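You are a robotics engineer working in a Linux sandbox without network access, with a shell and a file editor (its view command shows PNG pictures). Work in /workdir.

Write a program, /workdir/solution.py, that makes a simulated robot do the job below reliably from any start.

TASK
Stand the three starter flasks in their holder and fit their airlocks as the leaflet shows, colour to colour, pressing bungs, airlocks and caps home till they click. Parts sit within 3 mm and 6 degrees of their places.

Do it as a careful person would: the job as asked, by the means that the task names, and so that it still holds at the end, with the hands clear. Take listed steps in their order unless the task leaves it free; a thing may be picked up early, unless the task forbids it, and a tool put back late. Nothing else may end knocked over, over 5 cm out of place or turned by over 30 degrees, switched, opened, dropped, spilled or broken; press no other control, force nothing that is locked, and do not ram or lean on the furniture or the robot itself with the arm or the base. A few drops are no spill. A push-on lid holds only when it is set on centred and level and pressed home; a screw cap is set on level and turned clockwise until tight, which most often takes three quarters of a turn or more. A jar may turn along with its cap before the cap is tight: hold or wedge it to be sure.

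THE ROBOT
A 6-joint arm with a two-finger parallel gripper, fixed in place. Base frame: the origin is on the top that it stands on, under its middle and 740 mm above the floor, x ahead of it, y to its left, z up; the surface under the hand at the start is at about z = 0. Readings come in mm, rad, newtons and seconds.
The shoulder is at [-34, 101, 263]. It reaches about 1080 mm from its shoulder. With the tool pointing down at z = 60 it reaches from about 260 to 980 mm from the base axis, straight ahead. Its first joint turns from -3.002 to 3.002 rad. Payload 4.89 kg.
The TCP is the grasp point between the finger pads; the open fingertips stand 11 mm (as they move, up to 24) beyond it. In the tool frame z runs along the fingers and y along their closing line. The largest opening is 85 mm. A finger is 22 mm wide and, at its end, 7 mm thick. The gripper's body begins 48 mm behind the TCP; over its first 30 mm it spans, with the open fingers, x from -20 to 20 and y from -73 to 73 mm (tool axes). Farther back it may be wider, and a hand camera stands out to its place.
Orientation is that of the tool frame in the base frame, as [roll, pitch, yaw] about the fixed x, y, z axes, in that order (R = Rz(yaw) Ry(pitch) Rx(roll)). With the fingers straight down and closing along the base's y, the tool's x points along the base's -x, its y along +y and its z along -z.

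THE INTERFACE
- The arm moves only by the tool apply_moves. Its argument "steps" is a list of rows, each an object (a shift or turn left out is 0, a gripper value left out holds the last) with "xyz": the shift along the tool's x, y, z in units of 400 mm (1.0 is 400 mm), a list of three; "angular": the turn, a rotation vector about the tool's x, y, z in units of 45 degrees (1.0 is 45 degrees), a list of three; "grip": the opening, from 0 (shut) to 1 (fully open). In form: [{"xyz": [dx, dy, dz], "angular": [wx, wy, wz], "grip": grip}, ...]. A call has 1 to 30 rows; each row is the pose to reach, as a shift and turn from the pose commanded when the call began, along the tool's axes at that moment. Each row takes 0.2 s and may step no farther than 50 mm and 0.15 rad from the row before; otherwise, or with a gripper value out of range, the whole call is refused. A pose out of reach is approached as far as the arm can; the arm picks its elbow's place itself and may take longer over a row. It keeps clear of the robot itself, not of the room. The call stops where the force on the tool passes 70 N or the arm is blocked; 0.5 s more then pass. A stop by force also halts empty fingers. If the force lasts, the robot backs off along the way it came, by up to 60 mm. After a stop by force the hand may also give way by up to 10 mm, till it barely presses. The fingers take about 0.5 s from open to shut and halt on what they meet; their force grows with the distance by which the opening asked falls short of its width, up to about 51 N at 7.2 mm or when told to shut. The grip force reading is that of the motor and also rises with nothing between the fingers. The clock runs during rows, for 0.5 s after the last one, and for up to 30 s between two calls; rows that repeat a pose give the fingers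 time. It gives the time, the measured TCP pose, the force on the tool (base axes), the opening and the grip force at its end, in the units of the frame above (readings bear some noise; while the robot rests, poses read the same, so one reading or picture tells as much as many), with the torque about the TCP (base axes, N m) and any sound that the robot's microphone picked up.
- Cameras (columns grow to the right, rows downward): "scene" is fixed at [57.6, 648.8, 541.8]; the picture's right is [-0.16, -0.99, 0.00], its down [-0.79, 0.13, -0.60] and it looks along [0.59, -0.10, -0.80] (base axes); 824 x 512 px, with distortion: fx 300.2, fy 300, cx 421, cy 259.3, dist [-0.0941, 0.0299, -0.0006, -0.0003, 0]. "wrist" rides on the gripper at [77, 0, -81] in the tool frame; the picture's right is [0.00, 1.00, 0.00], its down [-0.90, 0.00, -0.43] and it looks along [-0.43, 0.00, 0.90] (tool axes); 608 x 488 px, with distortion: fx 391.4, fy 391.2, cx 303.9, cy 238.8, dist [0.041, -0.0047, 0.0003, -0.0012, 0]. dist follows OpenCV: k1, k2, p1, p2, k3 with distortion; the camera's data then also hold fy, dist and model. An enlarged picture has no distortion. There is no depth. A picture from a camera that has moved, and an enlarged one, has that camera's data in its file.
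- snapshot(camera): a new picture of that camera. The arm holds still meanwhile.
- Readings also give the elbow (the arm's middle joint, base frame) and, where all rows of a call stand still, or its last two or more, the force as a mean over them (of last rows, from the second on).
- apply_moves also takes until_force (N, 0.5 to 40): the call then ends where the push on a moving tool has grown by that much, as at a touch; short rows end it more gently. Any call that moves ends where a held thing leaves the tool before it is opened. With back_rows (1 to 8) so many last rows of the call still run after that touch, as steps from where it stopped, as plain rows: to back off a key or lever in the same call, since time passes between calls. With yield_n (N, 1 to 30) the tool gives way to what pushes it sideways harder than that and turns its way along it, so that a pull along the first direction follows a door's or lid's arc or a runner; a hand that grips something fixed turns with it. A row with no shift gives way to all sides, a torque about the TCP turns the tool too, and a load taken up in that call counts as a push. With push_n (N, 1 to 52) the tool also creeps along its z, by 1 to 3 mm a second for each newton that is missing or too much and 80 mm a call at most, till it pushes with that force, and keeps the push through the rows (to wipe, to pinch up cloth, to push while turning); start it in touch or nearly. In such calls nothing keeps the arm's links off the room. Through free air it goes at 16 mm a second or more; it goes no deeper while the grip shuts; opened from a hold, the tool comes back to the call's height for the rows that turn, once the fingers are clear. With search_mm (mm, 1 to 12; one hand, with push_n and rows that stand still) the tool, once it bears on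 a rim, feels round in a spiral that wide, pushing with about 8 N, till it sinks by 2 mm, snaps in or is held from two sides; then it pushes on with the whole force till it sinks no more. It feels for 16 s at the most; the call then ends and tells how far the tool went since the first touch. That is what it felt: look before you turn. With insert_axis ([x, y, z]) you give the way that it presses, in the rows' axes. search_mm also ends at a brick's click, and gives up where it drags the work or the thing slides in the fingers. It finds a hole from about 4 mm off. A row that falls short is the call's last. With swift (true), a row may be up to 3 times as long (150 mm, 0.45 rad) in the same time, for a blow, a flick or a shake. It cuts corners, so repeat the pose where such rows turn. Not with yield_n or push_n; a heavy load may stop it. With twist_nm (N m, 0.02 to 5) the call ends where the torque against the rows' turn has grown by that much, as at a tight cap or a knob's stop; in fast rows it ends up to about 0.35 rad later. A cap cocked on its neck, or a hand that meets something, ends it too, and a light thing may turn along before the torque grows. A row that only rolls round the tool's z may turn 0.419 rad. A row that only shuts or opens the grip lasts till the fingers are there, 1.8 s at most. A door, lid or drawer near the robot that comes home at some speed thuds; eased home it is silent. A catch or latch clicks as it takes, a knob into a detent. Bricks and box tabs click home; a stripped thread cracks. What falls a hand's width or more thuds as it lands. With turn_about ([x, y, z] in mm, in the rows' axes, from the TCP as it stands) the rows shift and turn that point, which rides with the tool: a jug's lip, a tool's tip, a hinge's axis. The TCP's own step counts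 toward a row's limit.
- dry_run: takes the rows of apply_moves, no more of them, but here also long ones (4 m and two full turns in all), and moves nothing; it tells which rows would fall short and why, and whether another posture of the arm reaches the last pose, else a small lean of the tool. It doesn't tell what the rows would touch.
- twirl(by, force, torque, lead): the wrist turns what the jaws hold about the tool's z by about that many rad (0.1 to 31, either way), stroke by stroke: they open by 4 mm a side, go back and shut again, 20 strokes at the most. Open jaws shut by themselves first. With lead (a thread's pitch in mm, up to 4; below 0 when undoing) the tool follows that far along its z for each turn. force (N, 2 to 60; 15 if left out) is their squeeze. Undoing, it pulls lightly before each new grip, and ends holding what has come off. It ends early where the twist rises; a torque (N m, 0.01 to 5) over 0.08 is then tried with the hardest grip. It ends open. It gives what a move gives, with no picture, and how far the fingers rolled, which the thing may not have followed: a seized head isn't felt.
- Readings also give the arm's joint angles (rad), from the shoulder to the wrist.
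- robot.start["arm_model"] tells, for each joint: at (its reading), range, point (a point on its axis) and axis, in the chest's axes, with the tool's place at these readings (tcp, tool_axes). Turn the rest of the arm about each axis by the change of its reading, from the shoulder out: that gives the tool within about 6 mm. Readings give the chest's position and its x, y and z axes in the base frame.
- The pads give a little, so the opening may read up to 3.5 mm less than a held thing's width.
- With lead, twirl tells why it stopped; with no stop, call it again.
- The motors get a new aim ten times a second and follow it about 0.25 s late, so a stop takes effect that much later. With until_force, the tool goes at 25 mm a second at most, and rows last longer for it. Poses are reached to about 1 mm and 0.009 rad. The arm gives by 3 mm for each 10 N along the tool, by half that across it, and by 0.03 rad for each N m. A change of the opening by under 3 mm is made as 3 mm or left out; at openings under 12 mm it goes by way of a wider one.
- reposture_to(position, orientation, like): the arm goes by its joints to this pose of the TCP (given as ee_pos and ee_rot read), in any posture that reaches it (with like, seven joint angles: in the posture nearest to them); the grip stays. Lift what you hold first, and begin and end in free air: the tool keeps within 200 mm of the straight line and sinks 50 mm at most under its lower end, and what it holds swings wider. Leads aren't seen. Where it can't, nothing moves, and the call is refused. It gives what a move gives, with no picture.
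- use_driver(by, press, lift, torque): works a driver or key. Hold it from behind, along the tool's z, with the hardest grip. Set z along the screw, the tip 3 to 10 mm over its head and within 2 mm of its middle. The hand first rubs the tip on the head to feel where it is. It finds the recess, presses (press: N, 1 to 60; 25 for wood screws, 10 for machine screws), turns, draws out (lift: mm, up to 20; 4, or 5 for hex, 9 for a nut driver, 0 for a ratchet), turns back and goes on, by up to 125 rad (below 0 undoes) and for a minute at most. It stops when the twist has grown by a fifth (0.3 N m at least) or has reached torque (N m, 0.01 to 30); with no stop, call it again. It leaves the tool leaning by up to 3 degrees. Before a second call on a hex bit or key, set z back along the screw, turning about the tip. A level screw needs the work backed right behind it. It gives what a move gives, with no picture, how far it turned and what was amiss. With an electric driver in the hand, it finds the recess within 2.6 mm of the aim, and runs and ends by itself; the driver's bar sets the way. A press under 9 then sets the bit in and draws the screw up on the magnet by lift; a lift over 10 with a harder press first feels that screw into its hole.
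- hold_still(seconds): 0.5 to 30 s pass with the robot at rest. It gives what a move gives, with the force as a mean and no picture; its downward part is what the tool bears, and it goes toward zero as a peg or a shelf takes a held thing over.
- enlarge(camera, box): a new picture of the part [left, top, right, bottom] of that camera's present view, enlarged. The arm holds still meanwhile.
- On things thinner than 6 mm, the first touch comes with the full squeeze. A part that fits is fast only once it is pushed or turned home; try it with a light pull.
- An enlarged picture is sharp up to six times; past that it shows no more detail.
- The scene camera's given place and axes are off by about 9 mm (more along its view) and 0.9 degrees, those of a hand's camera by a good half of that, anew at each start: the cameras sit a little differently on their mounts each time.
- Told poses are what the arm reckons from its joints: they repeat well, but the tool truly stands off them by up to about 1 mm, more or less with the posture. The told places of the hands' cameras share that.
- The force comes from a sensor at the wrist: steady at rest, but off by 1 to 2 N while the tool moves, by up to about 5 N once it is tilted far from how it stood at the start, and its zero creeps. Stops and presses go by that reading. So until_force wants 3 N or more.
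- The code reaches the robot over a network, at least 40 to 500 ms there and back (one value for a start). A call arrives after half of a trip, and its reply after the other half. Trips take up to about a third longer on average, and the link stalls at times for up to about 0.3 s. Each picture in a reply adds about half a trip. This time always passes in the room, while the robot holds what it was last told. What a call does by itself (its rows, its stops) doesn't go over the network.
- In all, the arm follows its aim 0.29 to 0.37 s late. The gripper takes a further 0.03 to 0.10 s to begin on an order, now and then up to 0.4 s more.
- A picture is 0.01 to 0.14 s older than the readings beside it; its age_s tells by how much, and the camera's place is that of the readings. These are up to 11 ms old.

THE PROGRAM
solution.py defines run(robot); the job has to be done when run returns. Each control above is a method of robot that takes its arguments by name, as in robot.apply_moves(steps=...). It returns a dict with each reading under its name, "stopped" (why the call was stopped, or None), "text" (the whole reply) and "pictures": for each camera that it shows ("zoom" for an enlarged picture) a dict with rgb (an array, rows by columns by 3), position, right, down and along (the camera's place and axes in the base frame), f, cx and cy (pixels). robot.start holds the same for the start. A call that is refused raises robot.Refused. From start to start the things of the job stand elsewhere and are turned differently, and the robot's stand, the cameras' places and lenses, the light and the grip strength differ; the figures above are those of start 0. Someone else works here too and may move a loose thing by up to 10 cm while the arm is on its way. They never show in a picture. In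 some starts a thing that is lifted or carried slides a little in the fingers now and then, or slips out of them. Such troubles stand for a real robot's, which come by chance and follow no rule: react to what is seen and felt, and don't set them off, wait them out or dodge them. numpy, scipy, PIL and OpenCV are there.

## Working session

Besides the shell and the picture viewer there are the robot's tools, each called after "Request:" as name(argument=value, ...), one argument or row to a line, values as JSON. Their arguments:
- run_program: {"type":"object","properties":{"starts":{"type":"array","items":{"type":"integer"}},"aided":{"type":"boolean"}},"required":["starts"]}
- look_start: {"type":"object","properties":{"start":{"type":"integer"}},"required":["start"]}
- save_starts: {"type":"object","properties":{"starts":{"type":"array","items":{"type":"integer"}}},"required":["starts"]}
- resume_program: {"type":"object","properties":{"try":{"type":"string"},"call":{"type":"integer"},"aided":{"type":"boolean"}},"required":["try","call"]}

Start 0 reads:
time: 0.0
ee_pos: [376.4, 480.3, 341.2]
ee_rot: [3.14, -0.001, 3.14]
wrist_force: [0.0, 0.0, 0.0]
torque: [0.0, 0.0, 0.0]
grip_width: 85.1
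grip_force: 0.1
joint angles: [0.752, 0.188, 0.0, 1.634, 1.822, 1.569, 0.754]
elbow: [112.9, 59.1, 681.1]
chest position: [0.0, 0.2, 263.2]
chest axes: [[1.0, -0.0002, 0.0], [0.0002, 1.0, 0.0], [0.0, 0.0, 1.0]]
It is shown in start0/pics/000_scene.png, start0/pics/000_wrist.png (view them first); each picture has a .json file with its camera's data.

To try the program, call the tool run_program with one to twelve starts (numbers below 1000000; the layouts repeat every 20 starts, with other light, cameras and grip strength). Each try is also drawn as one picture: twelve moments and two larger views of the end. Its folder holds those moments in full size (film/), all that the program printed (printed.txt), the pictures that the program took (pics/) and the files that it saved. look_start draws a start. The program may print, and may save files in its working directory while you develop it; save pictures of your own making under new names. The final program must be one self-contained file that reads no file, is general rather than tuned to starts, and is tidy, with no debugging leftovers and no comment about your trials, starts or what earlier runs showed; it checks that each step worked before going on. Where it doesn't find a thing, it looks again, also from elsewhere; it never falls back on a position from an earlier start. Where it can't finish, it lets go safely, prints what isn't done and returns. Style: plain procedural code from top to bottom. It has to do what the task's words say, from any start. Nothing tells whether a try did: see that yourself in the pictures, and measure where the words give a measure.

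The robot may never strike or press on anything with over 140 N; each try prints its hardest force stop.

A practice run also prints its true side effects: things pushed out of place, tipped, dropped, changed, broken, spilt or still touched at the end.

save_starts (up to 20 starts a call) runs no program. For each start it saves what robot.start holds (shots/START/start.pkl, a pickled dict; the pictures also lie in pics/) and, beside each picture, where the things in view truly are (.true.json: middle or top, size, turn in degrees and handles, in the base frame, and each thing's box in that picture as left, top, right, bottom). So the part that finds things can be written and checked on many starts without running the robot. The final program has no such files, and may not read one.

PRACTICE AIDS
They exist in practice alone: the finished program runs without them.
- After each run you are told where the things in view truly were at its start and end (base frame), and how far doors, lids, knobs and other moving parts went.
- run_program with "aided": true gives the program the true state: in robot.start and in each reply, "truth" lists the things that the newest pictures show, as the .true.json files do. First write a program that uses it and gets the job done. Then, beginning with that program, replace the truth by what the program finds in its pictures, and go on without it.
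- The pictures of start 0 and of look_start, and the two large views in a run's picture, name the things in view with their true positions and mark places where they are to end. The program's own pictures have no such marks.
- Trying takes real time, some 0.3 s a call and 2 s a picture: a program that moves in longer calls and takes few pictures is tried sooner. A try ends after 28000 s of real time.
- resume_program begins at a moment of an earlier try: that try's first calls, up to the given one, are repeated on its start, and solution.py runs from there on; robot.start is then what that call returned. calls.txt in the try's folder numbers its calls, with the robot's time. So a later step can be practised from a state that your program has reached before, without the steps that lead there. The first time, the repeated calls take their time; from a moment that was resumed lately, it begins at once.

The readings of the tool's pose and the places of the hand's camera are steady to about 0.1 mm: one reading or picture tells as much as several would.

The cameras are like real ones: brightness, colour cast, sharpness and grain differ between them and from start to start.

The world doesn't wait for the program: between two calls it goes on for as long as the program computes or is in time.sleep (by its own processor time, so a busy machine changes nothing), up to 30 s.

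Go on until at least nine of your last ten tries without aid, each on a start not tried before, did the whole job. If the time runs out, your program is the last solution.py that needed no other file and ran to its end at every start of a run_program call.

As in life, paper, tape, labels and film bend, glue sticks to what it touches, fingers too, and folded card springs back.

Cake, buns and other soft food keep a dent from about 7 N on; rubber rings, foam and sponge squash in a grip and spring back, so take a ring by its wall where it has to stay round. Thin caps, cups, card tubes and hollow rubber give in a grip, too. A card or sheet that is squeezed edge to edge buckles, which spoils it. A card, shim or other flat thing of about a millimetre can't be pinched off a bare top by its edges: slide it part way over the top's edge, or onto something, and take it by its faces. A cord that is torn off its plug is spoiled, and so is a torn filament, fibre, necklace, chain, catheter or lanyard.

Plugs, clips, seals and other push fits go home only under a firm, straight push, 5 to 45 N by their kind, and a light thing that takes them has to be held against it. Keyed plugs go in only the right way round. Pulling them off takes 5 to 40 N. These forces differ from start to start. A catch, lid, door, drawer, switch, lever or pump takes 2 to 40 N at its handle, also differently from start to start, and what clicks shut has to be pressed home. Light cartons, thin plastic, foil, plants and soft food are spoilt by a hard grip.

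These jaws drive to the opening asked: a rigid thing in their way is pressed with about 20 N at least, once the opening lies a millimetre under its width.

```bash
cd /workdir && ls -laR . | head -50 && cat start0/pics/*.json
```

```text
.:
total 16
drwxr-xr-x  4 agent agent 4096 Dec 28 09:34 .
drwxr-xr-x 22 root  root  4096 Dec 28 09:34 ..
drwxr-xr-x  2 agent agent 4096 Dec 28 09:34 pics
drwxr-xr-x  3 agent agent 4096 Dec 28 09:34 start0

./pics:
total 8
drwxr-xr-x 2 agent agent 4096 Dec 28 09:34 .
drwxr-xr-x 4 agent agent 4096 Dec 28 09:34 ..

./start0:
total 12
drwxr-xr-x 3 agent agent 4096 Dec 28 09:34 .
drwxr-xr-x 4 agent agent 4096 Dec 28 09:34 ..
drwxr-xr-x 2 agent agent 4096 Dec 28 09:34 pics

./start0/pics:
total 1100
drwxr-xr-x 2 agent agent   4096 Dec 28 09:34 .
drwxr-xr-x 3 agent agent   4096 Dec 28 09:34 ..
-rw-r--r-- 1 agent agent    275 Jan  1  1970 000_scene.json
-rw-r--r-- 1 agent agent 691020 Jan  1  1970 000_scene.png
-rw-r--r-- 1 agent agent    271 Jan  1  1970 000_wrist.json
-rw-r--r-- 1 agent agent 417768 Jan  1  1970 000_wrist.png
{"position": [57.6, 648.8, 541.8], "right": [-0.1587, -0.9873, 0.0], "down": [-0.7893, 0.1269, -0.6007], "along": [0.5931, -0.0953, -0.7995], "f": 300.2, "cx": 421.0, "cy": 259.3, "fy": 300.0, "dist": [-0.0941, 0.0299, -0.0006, -0.0003, 0], "model": "radial", "age_s": 0.122}{"position": [299.8, 480.5, 421.8], "right": [0.0024, 1.0, 0.0009], "down": [0.9025, -0.0025, 0.4307], "along": [0.4307, -0.0002, -0.9025], "f": 391.4, "cx": 303.9, "cy": 238.8, "fy": 391.2, "dist": [0.041, -0.0047, 0.0003, -0.0012, 0], "model": "radial", "age_s": 0.139}
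```

View /workdir/start0/pics/000_scene.png

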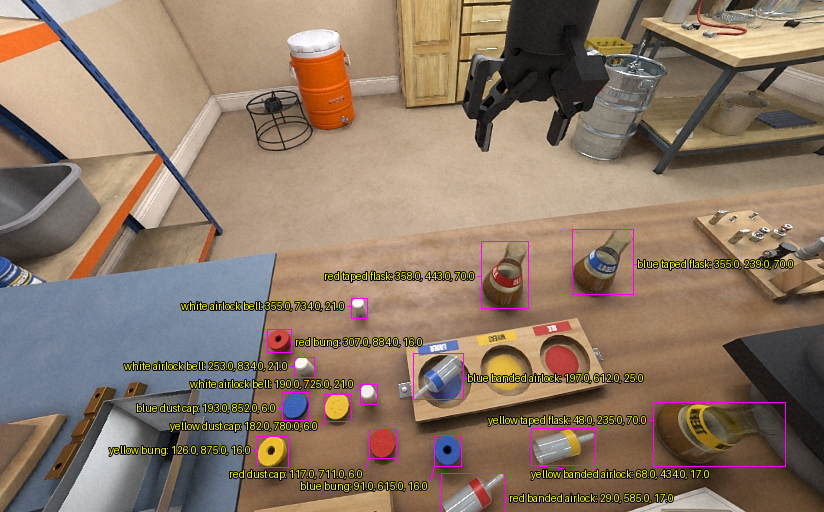

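View /workdir/start0/pics/000_wrist.png

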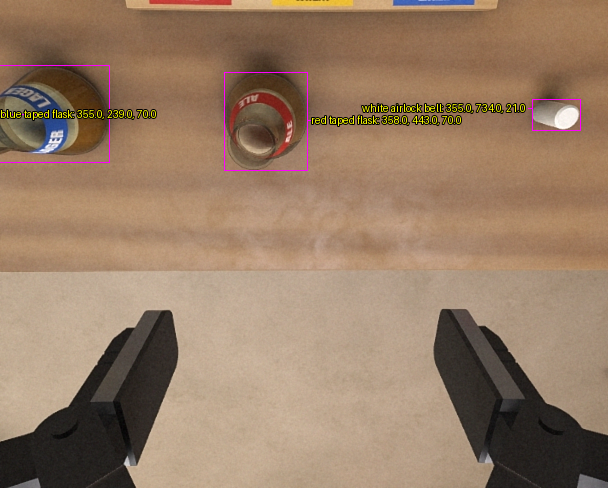

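Request:
save_starts(
  starts=[0,1,2,3,4,5,6,7,8,9,10,11,12,13,14,15,16,17,18,19],
)

```text
shots/0: start.pkl, pics/000_scene.true.json, pics/000_wrist.true.json
shots/1: start.pkl, pics/000_scene.true.json, pics/000_wrist.true.json
shots/2: start.pkl, pics/000_scene.true.json, pics/000_wrist.true.json
shots/3: start.pkl, pics/000_scene.true.json, pics/000_wrist.true.json
shots/4: start.pkl, pics/000_scene.true.json, pics/000_wrist.true.json
shots/5: start.pkl, pics/000_scene.true.json, pics/000_wrist.true.json
shots/6: start.pkl, pics/000_scene.true.json, pics/000_wrist.true.json
shots/7: start.pkl, pics/000_scene.true.json, pics/000_wrist.true.json
shots/8: start.pkl, pics/000_scene.true.json, pics/000_wrist.true.json
shots/9: start.pkl, pics/000_scene.true.json, pics/000_wrist.true.json
shots/10: start.pkl, pics/000_scene.true.json, pics/000_wrist.true.json
shots/11: start.pkl, pics/000_scene.true.json, pics/000_wrist.true.json
shots/12: start.pkl, pics/000_scene.true.json, pics/000_wrist.true.json
shots/13: start.pkl, pics/000_scene.true.json, pics/000_wrist.true.json
shots/14: start.pkl, pics/000_scene.true.json, pics/000_wrist.true.json
shots/15: start.pkl, pics/000_scene.true.json, pics/000_wrist.true.json
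shots/16: start.pkl, pics/000_scene.true.json, pics/000_wrist.true.json
shots/17: start.pkl, pics/000_scene.true.json, pics/000_wrist.true.json
shots/18: start.pkl, pics/000_scene.true.json, pics/000_wrist.true.json
shots/19: start.pkl, pics/000_scene.true.json, pics/000_wrist.true.json
```

Request:
look_start(
  start=1,
)

```text
time: 0.0
ee_pos: [435.2, 76.1, 265.5]
ee_rot: [3.141, 0.0, 3.142]
wrist_force: [0.0, 0.0, 0.0]
torque: [0.0, 0.0, 0.0]
grip_width: 85.2
grip_force: 0.0
joint angles: [-0.157, -0.225, 0.0, 2.243, 2.019, 1.571, -0.159]
elbow: [-32.0, 22.0, 677.1]
chest position: [0.1, 0.1, 262.9]
chest axes: [[1.0, 0.0, 0.0], [0.0, 1.0, 0.0], [0.0, 0.0, 1.0]]
pictures: runs/002_start1/pics/000_scene.png, runs/002_start1/pics/000_wrist.png
```

```bash
cd /workdir && cat shots/0/pics/000_scene.true.json; echo; cat shots/1/pics/000_scene.true.json; echo; python3 -c "
import pickle
d=pickle.load(open('shots/0/start.pkl','rb'))
for k,v in d.items():
    if k!='pictures': print(k,':',v)
for k,v in d['pictures'].items():
    print(k,{a:(b if a!='rgb' else b.shape) for a,b in v.items()})
"; nproc; free -g; python3 -c "import cv2,scipy,numpy;print(cv2.__version__,scipy.__version__,numpy.__version__)"; pip list 2>/dev/null
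```

```text
{"time_s": 0.0, "things": [{"name": "red taped flask", "centre": [358.0, 443.0, 70.0], "size": [85.0, 85.0, 140.0], "yaw": -66.0, "tilt": 0, "foot_top_z": [0.0, 140.0], "box": [481, 241, 528, 308]}, {"name": "white airlock bell", "centre": [355.0, 734.0, 21.0], "size": [22.0, 21.0, 42.0], "yaw": -94.0, "tilt": 0, "foot_top_z": [0.0, 42.0], "box": [351, 298, 367, 318]}, {"name": "yellow taped flask", "centre": [48.0, 235.0, 70.0], "size": [85.0, 85.0, 140.0], "yaw": -85.0, "tilt": 0, "foot_top_z": [0.0, 140.0], "box": [653, 402, 785, 466]}, {"name": "white airlock bell", "centre": [190.0, 725.0, 21.0], "size": [22.0, 21.0, 42.0], "yaw": 113.0, "tilt": 0, "foot_top_z": [0.0, 42.0], "box": [360, 384, 377, 404]}, {"name": "blue taped flask", "centre": [355.0, 239.0, 70.0], "size": [85.0, 85.0, 140.0], "yaw": -109.0, "tilt": 0, "foot_top_z": [0.0, 140.0], "box": [572, 229, 633, 294]}, {"name": "white airlock bell", "centre": [253.0, 834.0, 21.0], "size": [22.0, 21.0, 42.0], "yaw": 175.0, "tilt": 0, "foot_top_z": [0.0, 42.0], "box": [294, 357, 314, 377]}, {"name": "red bung", "centre": [307.0, 884.0, 16.0], "size": [39.0, 39.0, 32.0], "yaw": -151.0, "tilt": 0, "foot_top_z": [0.0, 32.0], "box": [267, 329, 291, 352]}, {"name": "red banded airlock", "centre": [29.0, 585.0, 17.0], "size": [34.0, 34.0, 94.0], "yaw": -156.0, "tilt": 90, "foot_top_z": [0.0, 34.0], "box": [441, 473, 505, 522]}, {"name": "red dust cap", "centre": [117.0, 711.0, 6.0], "size": [41.0, 41.0, 12.0], "yaw": 88.0, "tilt": 0, "foot_top_z": [0.0, 12.0], "box": [369, 429, 396, 458]}, {"name": "yellow bung", "centre": [126.0, 875.0, 16.0], "size": [39.0, 39.0, 32.0], "yaw": -176.0, "tilt": 0, "foot_top_z": [0.0, 32.0], "box": [257, 436, 288, 467]}, {"name": "yellow banded airlock", "centre": [68.0, 434.0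, 17.0], "size": [34.0, 34.0, 94.0], "yaw": -171.0, "tilt": 90, "foot_top_z": [0.0, 34.0], "box": [531, 428, 595, 465]}, {"name": "yellow dust cap", "centre": [182.0, 780.0, 6.0], "size": [41.0, 41.0, 12.0], "yaw": -75.0, "tilt": 0, "foot_top_z": [0.0, 12.0], "box": [324, 394, 351, 421]}, {"name": "blue bung", "centre": [91.0, 615.0, 16.0], "size": [39.0, 39.0, 32.0], "yaw": -131.0, "tilt": 0, "foot_top_z": [0.0, 32.0], "box": [434, 435, 461, 466]}, {"name": "blue banded airlock", "centre": [197.0, 612.0, 25.0], "size": [34.0, 34.0, 94.0], "yaw": -57.0, "tilt": 92, "foot_top_z": [6.0, 45.0], "box": [413, 353, 463, 399]}, {"name": "blue dust cap", "centre": [193.0, 852.0, 6.0], "size": [41.0, 41.0, 12.0], "yaw": 75.0, "tilt": 0, "foot_top_z": [0.0, 12.0], "box": [282, 392, 309, 420]}]}
{"time_s": 0.0, "things": [{"name": "red taped flask", "centre": [1093.0, -148.0, 70.0], "size": [85.0, 85.0, 140.0], "yaw": -129.0, "tilt": 0, "foot_top_z": [0.0, 140.0], "box": [382, 88, 413, 146]}, {"name": "white airlock bell", "centre": [798.0, -151.0, 21.0], "size": [22.0, 21.0, 42.0], "yaw": -102.0, "tilt": 0, "foot_top_z": [0.0, 42.0], "box": [351, 180, 362, 201]}, {"name": "yellow taped flask", "centre": [945.0, -374.0, 70.0], "size": [85.0, 85.0, 140.0], "yaw": -95.0, "tilt": 0, "foot_top_z": [0.0, 140.0], "box": [451, 121, 487, 189]}, {"name": "white airlock bell", "centre": [573.0, -144.0, 21.0], "size": [22.0, 21.0, 42.0], "yaw": -166.0, "tilt": 0, "foot_top_z": [0.0, 42.0], "box": [298, 243, 314, 268]}, {"name": "blue taped flask", "centre": [771.0, -21.0, 70.0], "size": [85.0, 85.0, 140.0], "yaw": 78.0, "tilt": 0, "foot_top_z": [0.0, 140.0], "box": [277, 135, 318, 205]}, {"name": "white airlock bell", "centre": [709.0, -391.0, 21.0], "size": [22.0, 21.0, 42.0], "yaw": 94.0, "tilt":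 0, "foot_top_z": [0.0, 42.0], "box": [449, 223, 462, 246]}, {"name": "red bung", "centre": [398.0, -164.0, 16.0], "size": [39.0, 39.0, 32.0], "yaw": -30.0, "tilt": 0, "foot_top_z": [0.0, 32.0], "box": [251, 316, 279, 345]}, {"name": "red banded airlock", "centre": [497.0, -213.0, 17.0], "size": [34.0, 34.0, 94.0], "yaw": 162.0, "tilt": 90, "foot_top_z": [0.0, 34.0], "box": [296, 272, 344, 309]}, {"name": "red dust cap", "centre": [397.0, -265.0, 6.0], "size": [41.0, 41.0, 12.0], "yaw": 17.0, "tilt": 0, "foot_top_z": [0.0, 12.0], "box": [312, 340, 341, 367]}, {"name": "yellow bung", "centre": [648.0, -366.0, 16.0], "size": [39.0, 39.0, 32.0], "yaw": -7.0, "tilt": 0, "foot_top_z": [0.0, 32.0], "box": [424, 241, 446, 265]}, {"name": "yellow banded airlock", "centre": [805.0, -349.0, 22.0], "size": [34.0, 34.0, 94.0], "yaw": -48.0, "tilt": 97, "foot_top_z": [-4.0, 48.0], "box": [427, 192, 468, 221]}, {"name": "yellow dust cap", "centre": [654.0, -120.0, 6.0], "size": [41.0, 41.0, 12.0], "yaw": 107.0, "tilt": 0, "foot_top_z": [0.0, 12.0], "box": [305, 224, 326, 242]}, {"name": "blue bung", "centre": [547.0, -526.0, 16.0], "size": [39.0, 39.0, 32.0], "yaw": -122.0, "tilt": 0, "foot_top_z": [0.0, 32.0], "box": [504, 297, 529, 325]}, {"name": "blue banded airlock", "centre": [521.0, -318.0, 17.0], "size": [34.0, 34.0, 94.0], "yaw": 95.0, "tilt": 90, "foot_top_z": [0.0, 34.0], "box": [375, 270, 405, 319]}, {"name": "blue dust cap", "centre": [407.0, -347.0, 6.0], "size": [41.0, 41.0, 12.0], "yaw": 23.0, "tilt": 0, "foot_top_z": [0.0, 12.0], "box": [367, 347, 395, 374]}]}
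stopped : None
text : time: 0.0
ee_pos: [376.4, 480.3, 341.2]
ee_rot: [3.14, -0.001, 3.14]
wrist_force: [0.0, 0.0, 0.0]
torque: [0.0, 0.0, 0.0]
grip_width: 85.1
grip_force: 0.1
joint angles: [0.752, 0.188, 0.0, 1.634, 1.822, 1.569, 0.754]
elbow: [112.9, 59.1, 681.1]
chest position: [0.0, 0.2, 263.2]
chest axes: [[1.0, -0.0002, 0.0], [0.0002, 1.0, 0.0], [0.0, 0.0, 1.0]]
time : 0.0
ee_pos : [376.4, 480.3, 341.2]
ee_rot : [3.14, -0.001, 3.14]
wrist_force : [0.0, 0.0, 0.0]
torque : [0.0, 0.0, 0.0]
grip_width : 85.1
grip_force : 0.1
joint angles : [0.752, 0.188, 0.0, 1.634, 1.822, 1.569, 0.754]
elbow : [112.9, 59.1, 681.1]
chest position : [0.0, 0.2, 263.2]
chest axes : [[1.0, -0.0002, 0.0], [0.0002, 1.0, 0.0], [0.0, 0.0, 1.0]]
arm_model : {'at': [0.75241, 0.1878, 0.0, 1.6338, 1.8216, 1.56923, 0.75328], 'range': [[-2.96706, 2.96706], [-1.65806, 1.95477], [0.0, 0.0], [0.03491, 2.86234], [-1.15192, 4.76475], [-2.96706, 2.96706], [-3.05433, 3.05433]], 'point': [[60.0, 0.0, 0.0], [-34.3, 100.7, 0.0], [-34.3, 100.7, 0.0], [113.1, 59.3, 417.6], [390.4, 318.8, 320.3], [303.6, 411.5, 320.3], [376.5, 480.0, 220.3]], 'axis': [[0.0, 0.0, 1.0], [-0.6834, 0.7301, 0.0], [0.0, 0.0, 0.0], [-0.6834, 0.7301, 0.0], [0.6834, -0.7301, 0.0], [-0.7301, -0.6834, -0.0001], [-0.001, 0.0013, -1.0]], 'slides': [False, False, False, False, False, False, False], 'tcp': [376.3, 480.2, 78.3], 'tool_axes': [[-1.0, 0.0009, 0.001], [0.0009, 1.0, 0.0013], [-0.001, 0.0013, -1.0]]}
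scene {'position': array([ 57.6, 648.8, 541.8]), 'right': array([-0.1587, -0.9873,  0.    ]), 'down': array([-0.7893,  0.1269, -0.6007]), 'along': array([ 0.5931, -0.0953, -0.7995]), 'f': 300.2, 'cx': 421.0, 'cy': 259.3, 'fy': 300.0, 'dist': array([-0.0941,  0.0299, -0.0006, -0.0003,  0.    ]), 'model': 'radial', 'age_s': 0.122, 'rgb': (512, 824, 3)}
wrist {'position': array([299.8, 480.5, 421.8]), 'right': array([2.4e-03, 1.0e+00, 9.0e-04]), 'down': array([ 0.9025, -0.0025,  0.4307]), 'along': array([ 4.307e-01, -2.000e-04, -9.025e-01]), 'f': 391.4, 'cx': 303.9, 'cy': 238.8, 'fy': 391.2, 'dist': array([ 0.041 , -0.0047,  0.0003, -0.0012,  0.    ]), 'model': 'radial', 'age_s': 0.139, 'rgb': (488, 608, 3)}
2
               total        used        free      shared  buff/cache   available
Mem:               3           0           3           0           0           3
Swap:              0           0           0
4.12.0 1.16.1 2.3.5
```

View /workdir/runs/002_start1/pics/000_scene.png

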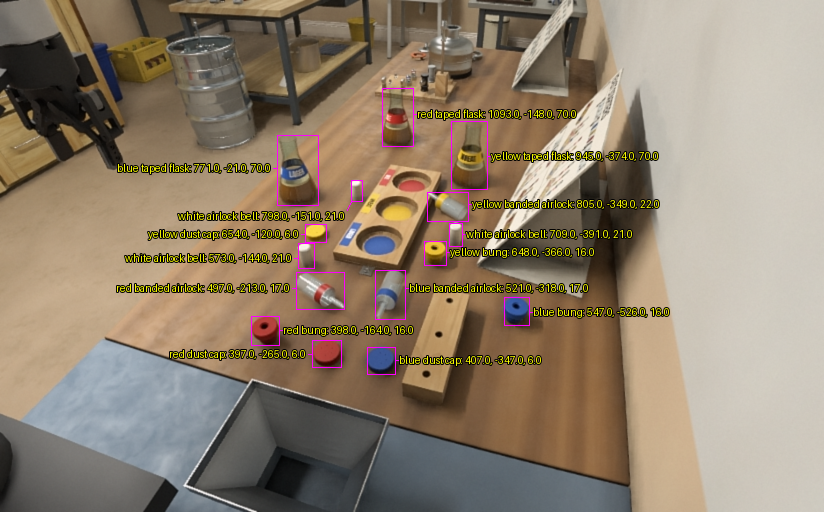

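View /workdir/runs/002_start1/pics/000_wrist.png

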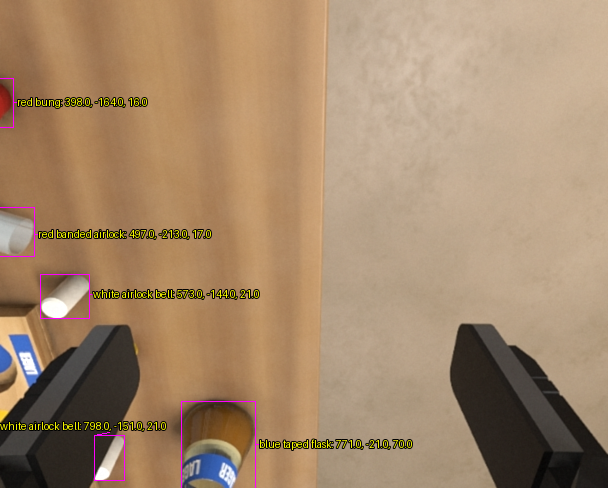

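```bash
cd /workdir && mkdir -p tmp && cat > tmp/mont.py <<'EOF'
import pickle, numpy as np, cv2
for g in range(5):
    ims=[]
    for s in range(g*4,g*4+4):
        d=pickle.load(open(f'shots/{s}/start.pkl','rb'))
        im=d['pictures']['scene']['rgb'][:,:,::-1].copy()
        print(s,im.shape,d['pictures']['wrist']['rgb'].shape,d['ee_pos'],d['pictures']['scene']['position'],d['pictures']['scene']['along'],d['pictures']['scene']['f'],d['pictures']['wrist']['f'])
        im=cv2.resize(im,(824,512))
        cv2.putText(im,str(s),(10,30),0,1,(0,0,255),2)
        ims.append(im)
    cv2.imwrite(f'tmp/m{g}.png',np.vstack([np.hstack(ims[:2]),np.hstack(ims[2:])]))
EOF
python3 tmp/mont.py
```

```text
0 (512, 824, 3) (488, 608, 3) [376.4, 480.3, 341.2] [ 57.6 648.8 541.8] [ 0.5931 -0.0953 -0.7995] 300.2 391.4
1 (512, 824, 3) (488, 608, 3) [435.2, 76.1, 265.5] [  59.2 -497.3  543.5] [ 0.7166  0.2094 -0.6653] 427.1 391.4
2 (512, 824, 3) (488, 608, 3) [442.3, 130.2, 293.9] [ 398.2 -492.9  701.5] [-0.1454  0.5579 -0.817 ] 349.4 391.4
3 (512, 824, 3) (488, 608, 3) [260.9, 530.9, 254.0] [ 51.3 647.5 699.6] [ 0.1055 -0.1987 -0.9744] 319.0 391.4
4 (512, 824, 3) (488, 608, 3) [339.8, -353.5, 284.6] [226.  490.3 706.1] [ 0.468  -0.7542 -0.4605] 374.6 391.4
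5 (512, 824, 3) (488, 608, 3) [-166.6, 426.9, 302.5] [ 46.7 648.9 696.8] [-0.21   -0.0708 -0.9751] 341.1 391.4
6 (512, 824, 3) (488, 608, 3) [-30.0, 463.8, 268.1] [394.3 500.8 700.6] [-0.4495  0.0646 -0.8909] 458.5 391.4
7 (512, 824, 3) (488, 608, 3) [-138.1, 497.1, 267.5] [392.6 650.2 701.6] [-0.5778  0.0109 -0.8161] 374.4 391.4
8 (512, 824, 3) (488, 608, 3) [90.3, 481.0, 287.6] [395.3 500.2 540.1] [-0.3705  0.0135 -0.9287] 300.2 391.4
9 (512, 824, 3) (488, 608, 3) [512.2, -343.3, 290.5] [226.3 493.1 703.2] [ 0.4942 -0.5387 -0.6823] 440.3 391.4
10 (512, 824, 3) (488, 608, 3) [506.9, 257.3, 253.2] [219.3 647.2 699.5] [-0.0507 -0.223  -0.9735] 340.2 391.4
11 (512, 824, 3) (488, 608, 3) [-88.2, 377.8, 221.2] [394.3 499.3 540.6] [-0.4425 -0.0484 -0.8954] 300.2 391.4
12 (512, 824, 3) (488, 608, 3) [421.8, -117.9, 303.9] [  56.5 -500.5  701. ] [ 0.5081 -0.0351 -0.8606] 430.5 391.4
13 (512, 824, 3) (488, 608, 3) [350.6, 163.0, 353.1] [ 400.2 -639.5  544.6] [ 0.0157  0.8168 -0.5766] 347.7 391.4
14 (512, 824, 3) (488, 608, 3) [145.5, 420.3, 268.7] [394.7 647.5 540.6] [-0.4118 -0.1972 -0.8897] 343.9 391.4
15 (512, 824, 3) (488, 608, 3) [242.9, 424.8, 334.5] [397.5 500.5 699.5] [-0.1956  0.0381 -0.98  ] 344.3 391.4
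16 (512, 824, 3) (488, 608, 3) [438.2, 472.3, 256.5] [ 52.9 502.4 699.8] [ 0.2297  0.1867 -0.9552] 444.1 391.4
17 (512, 824, 3) (488, 608, 3) [493.5, 325.3, 315.6] [ 54.8 498.7 700.2] [ 0.3732 -0.1054 -0.9217] 300.2 391.4
18 (512, 824, 3) (488, 608, 3) [118.5, 505.1, 280.4] [393.6 652.1 701.2] [-0.502   0.1627 -0.8494] 375.2 391.4
19 (512, 824, 3) (488, 608, 3) [271.5, 491.0, 282.8] [221.2 647.6 539.6] [ 0.0942 -0.1877 -0.9777] 300.2 391.4
```

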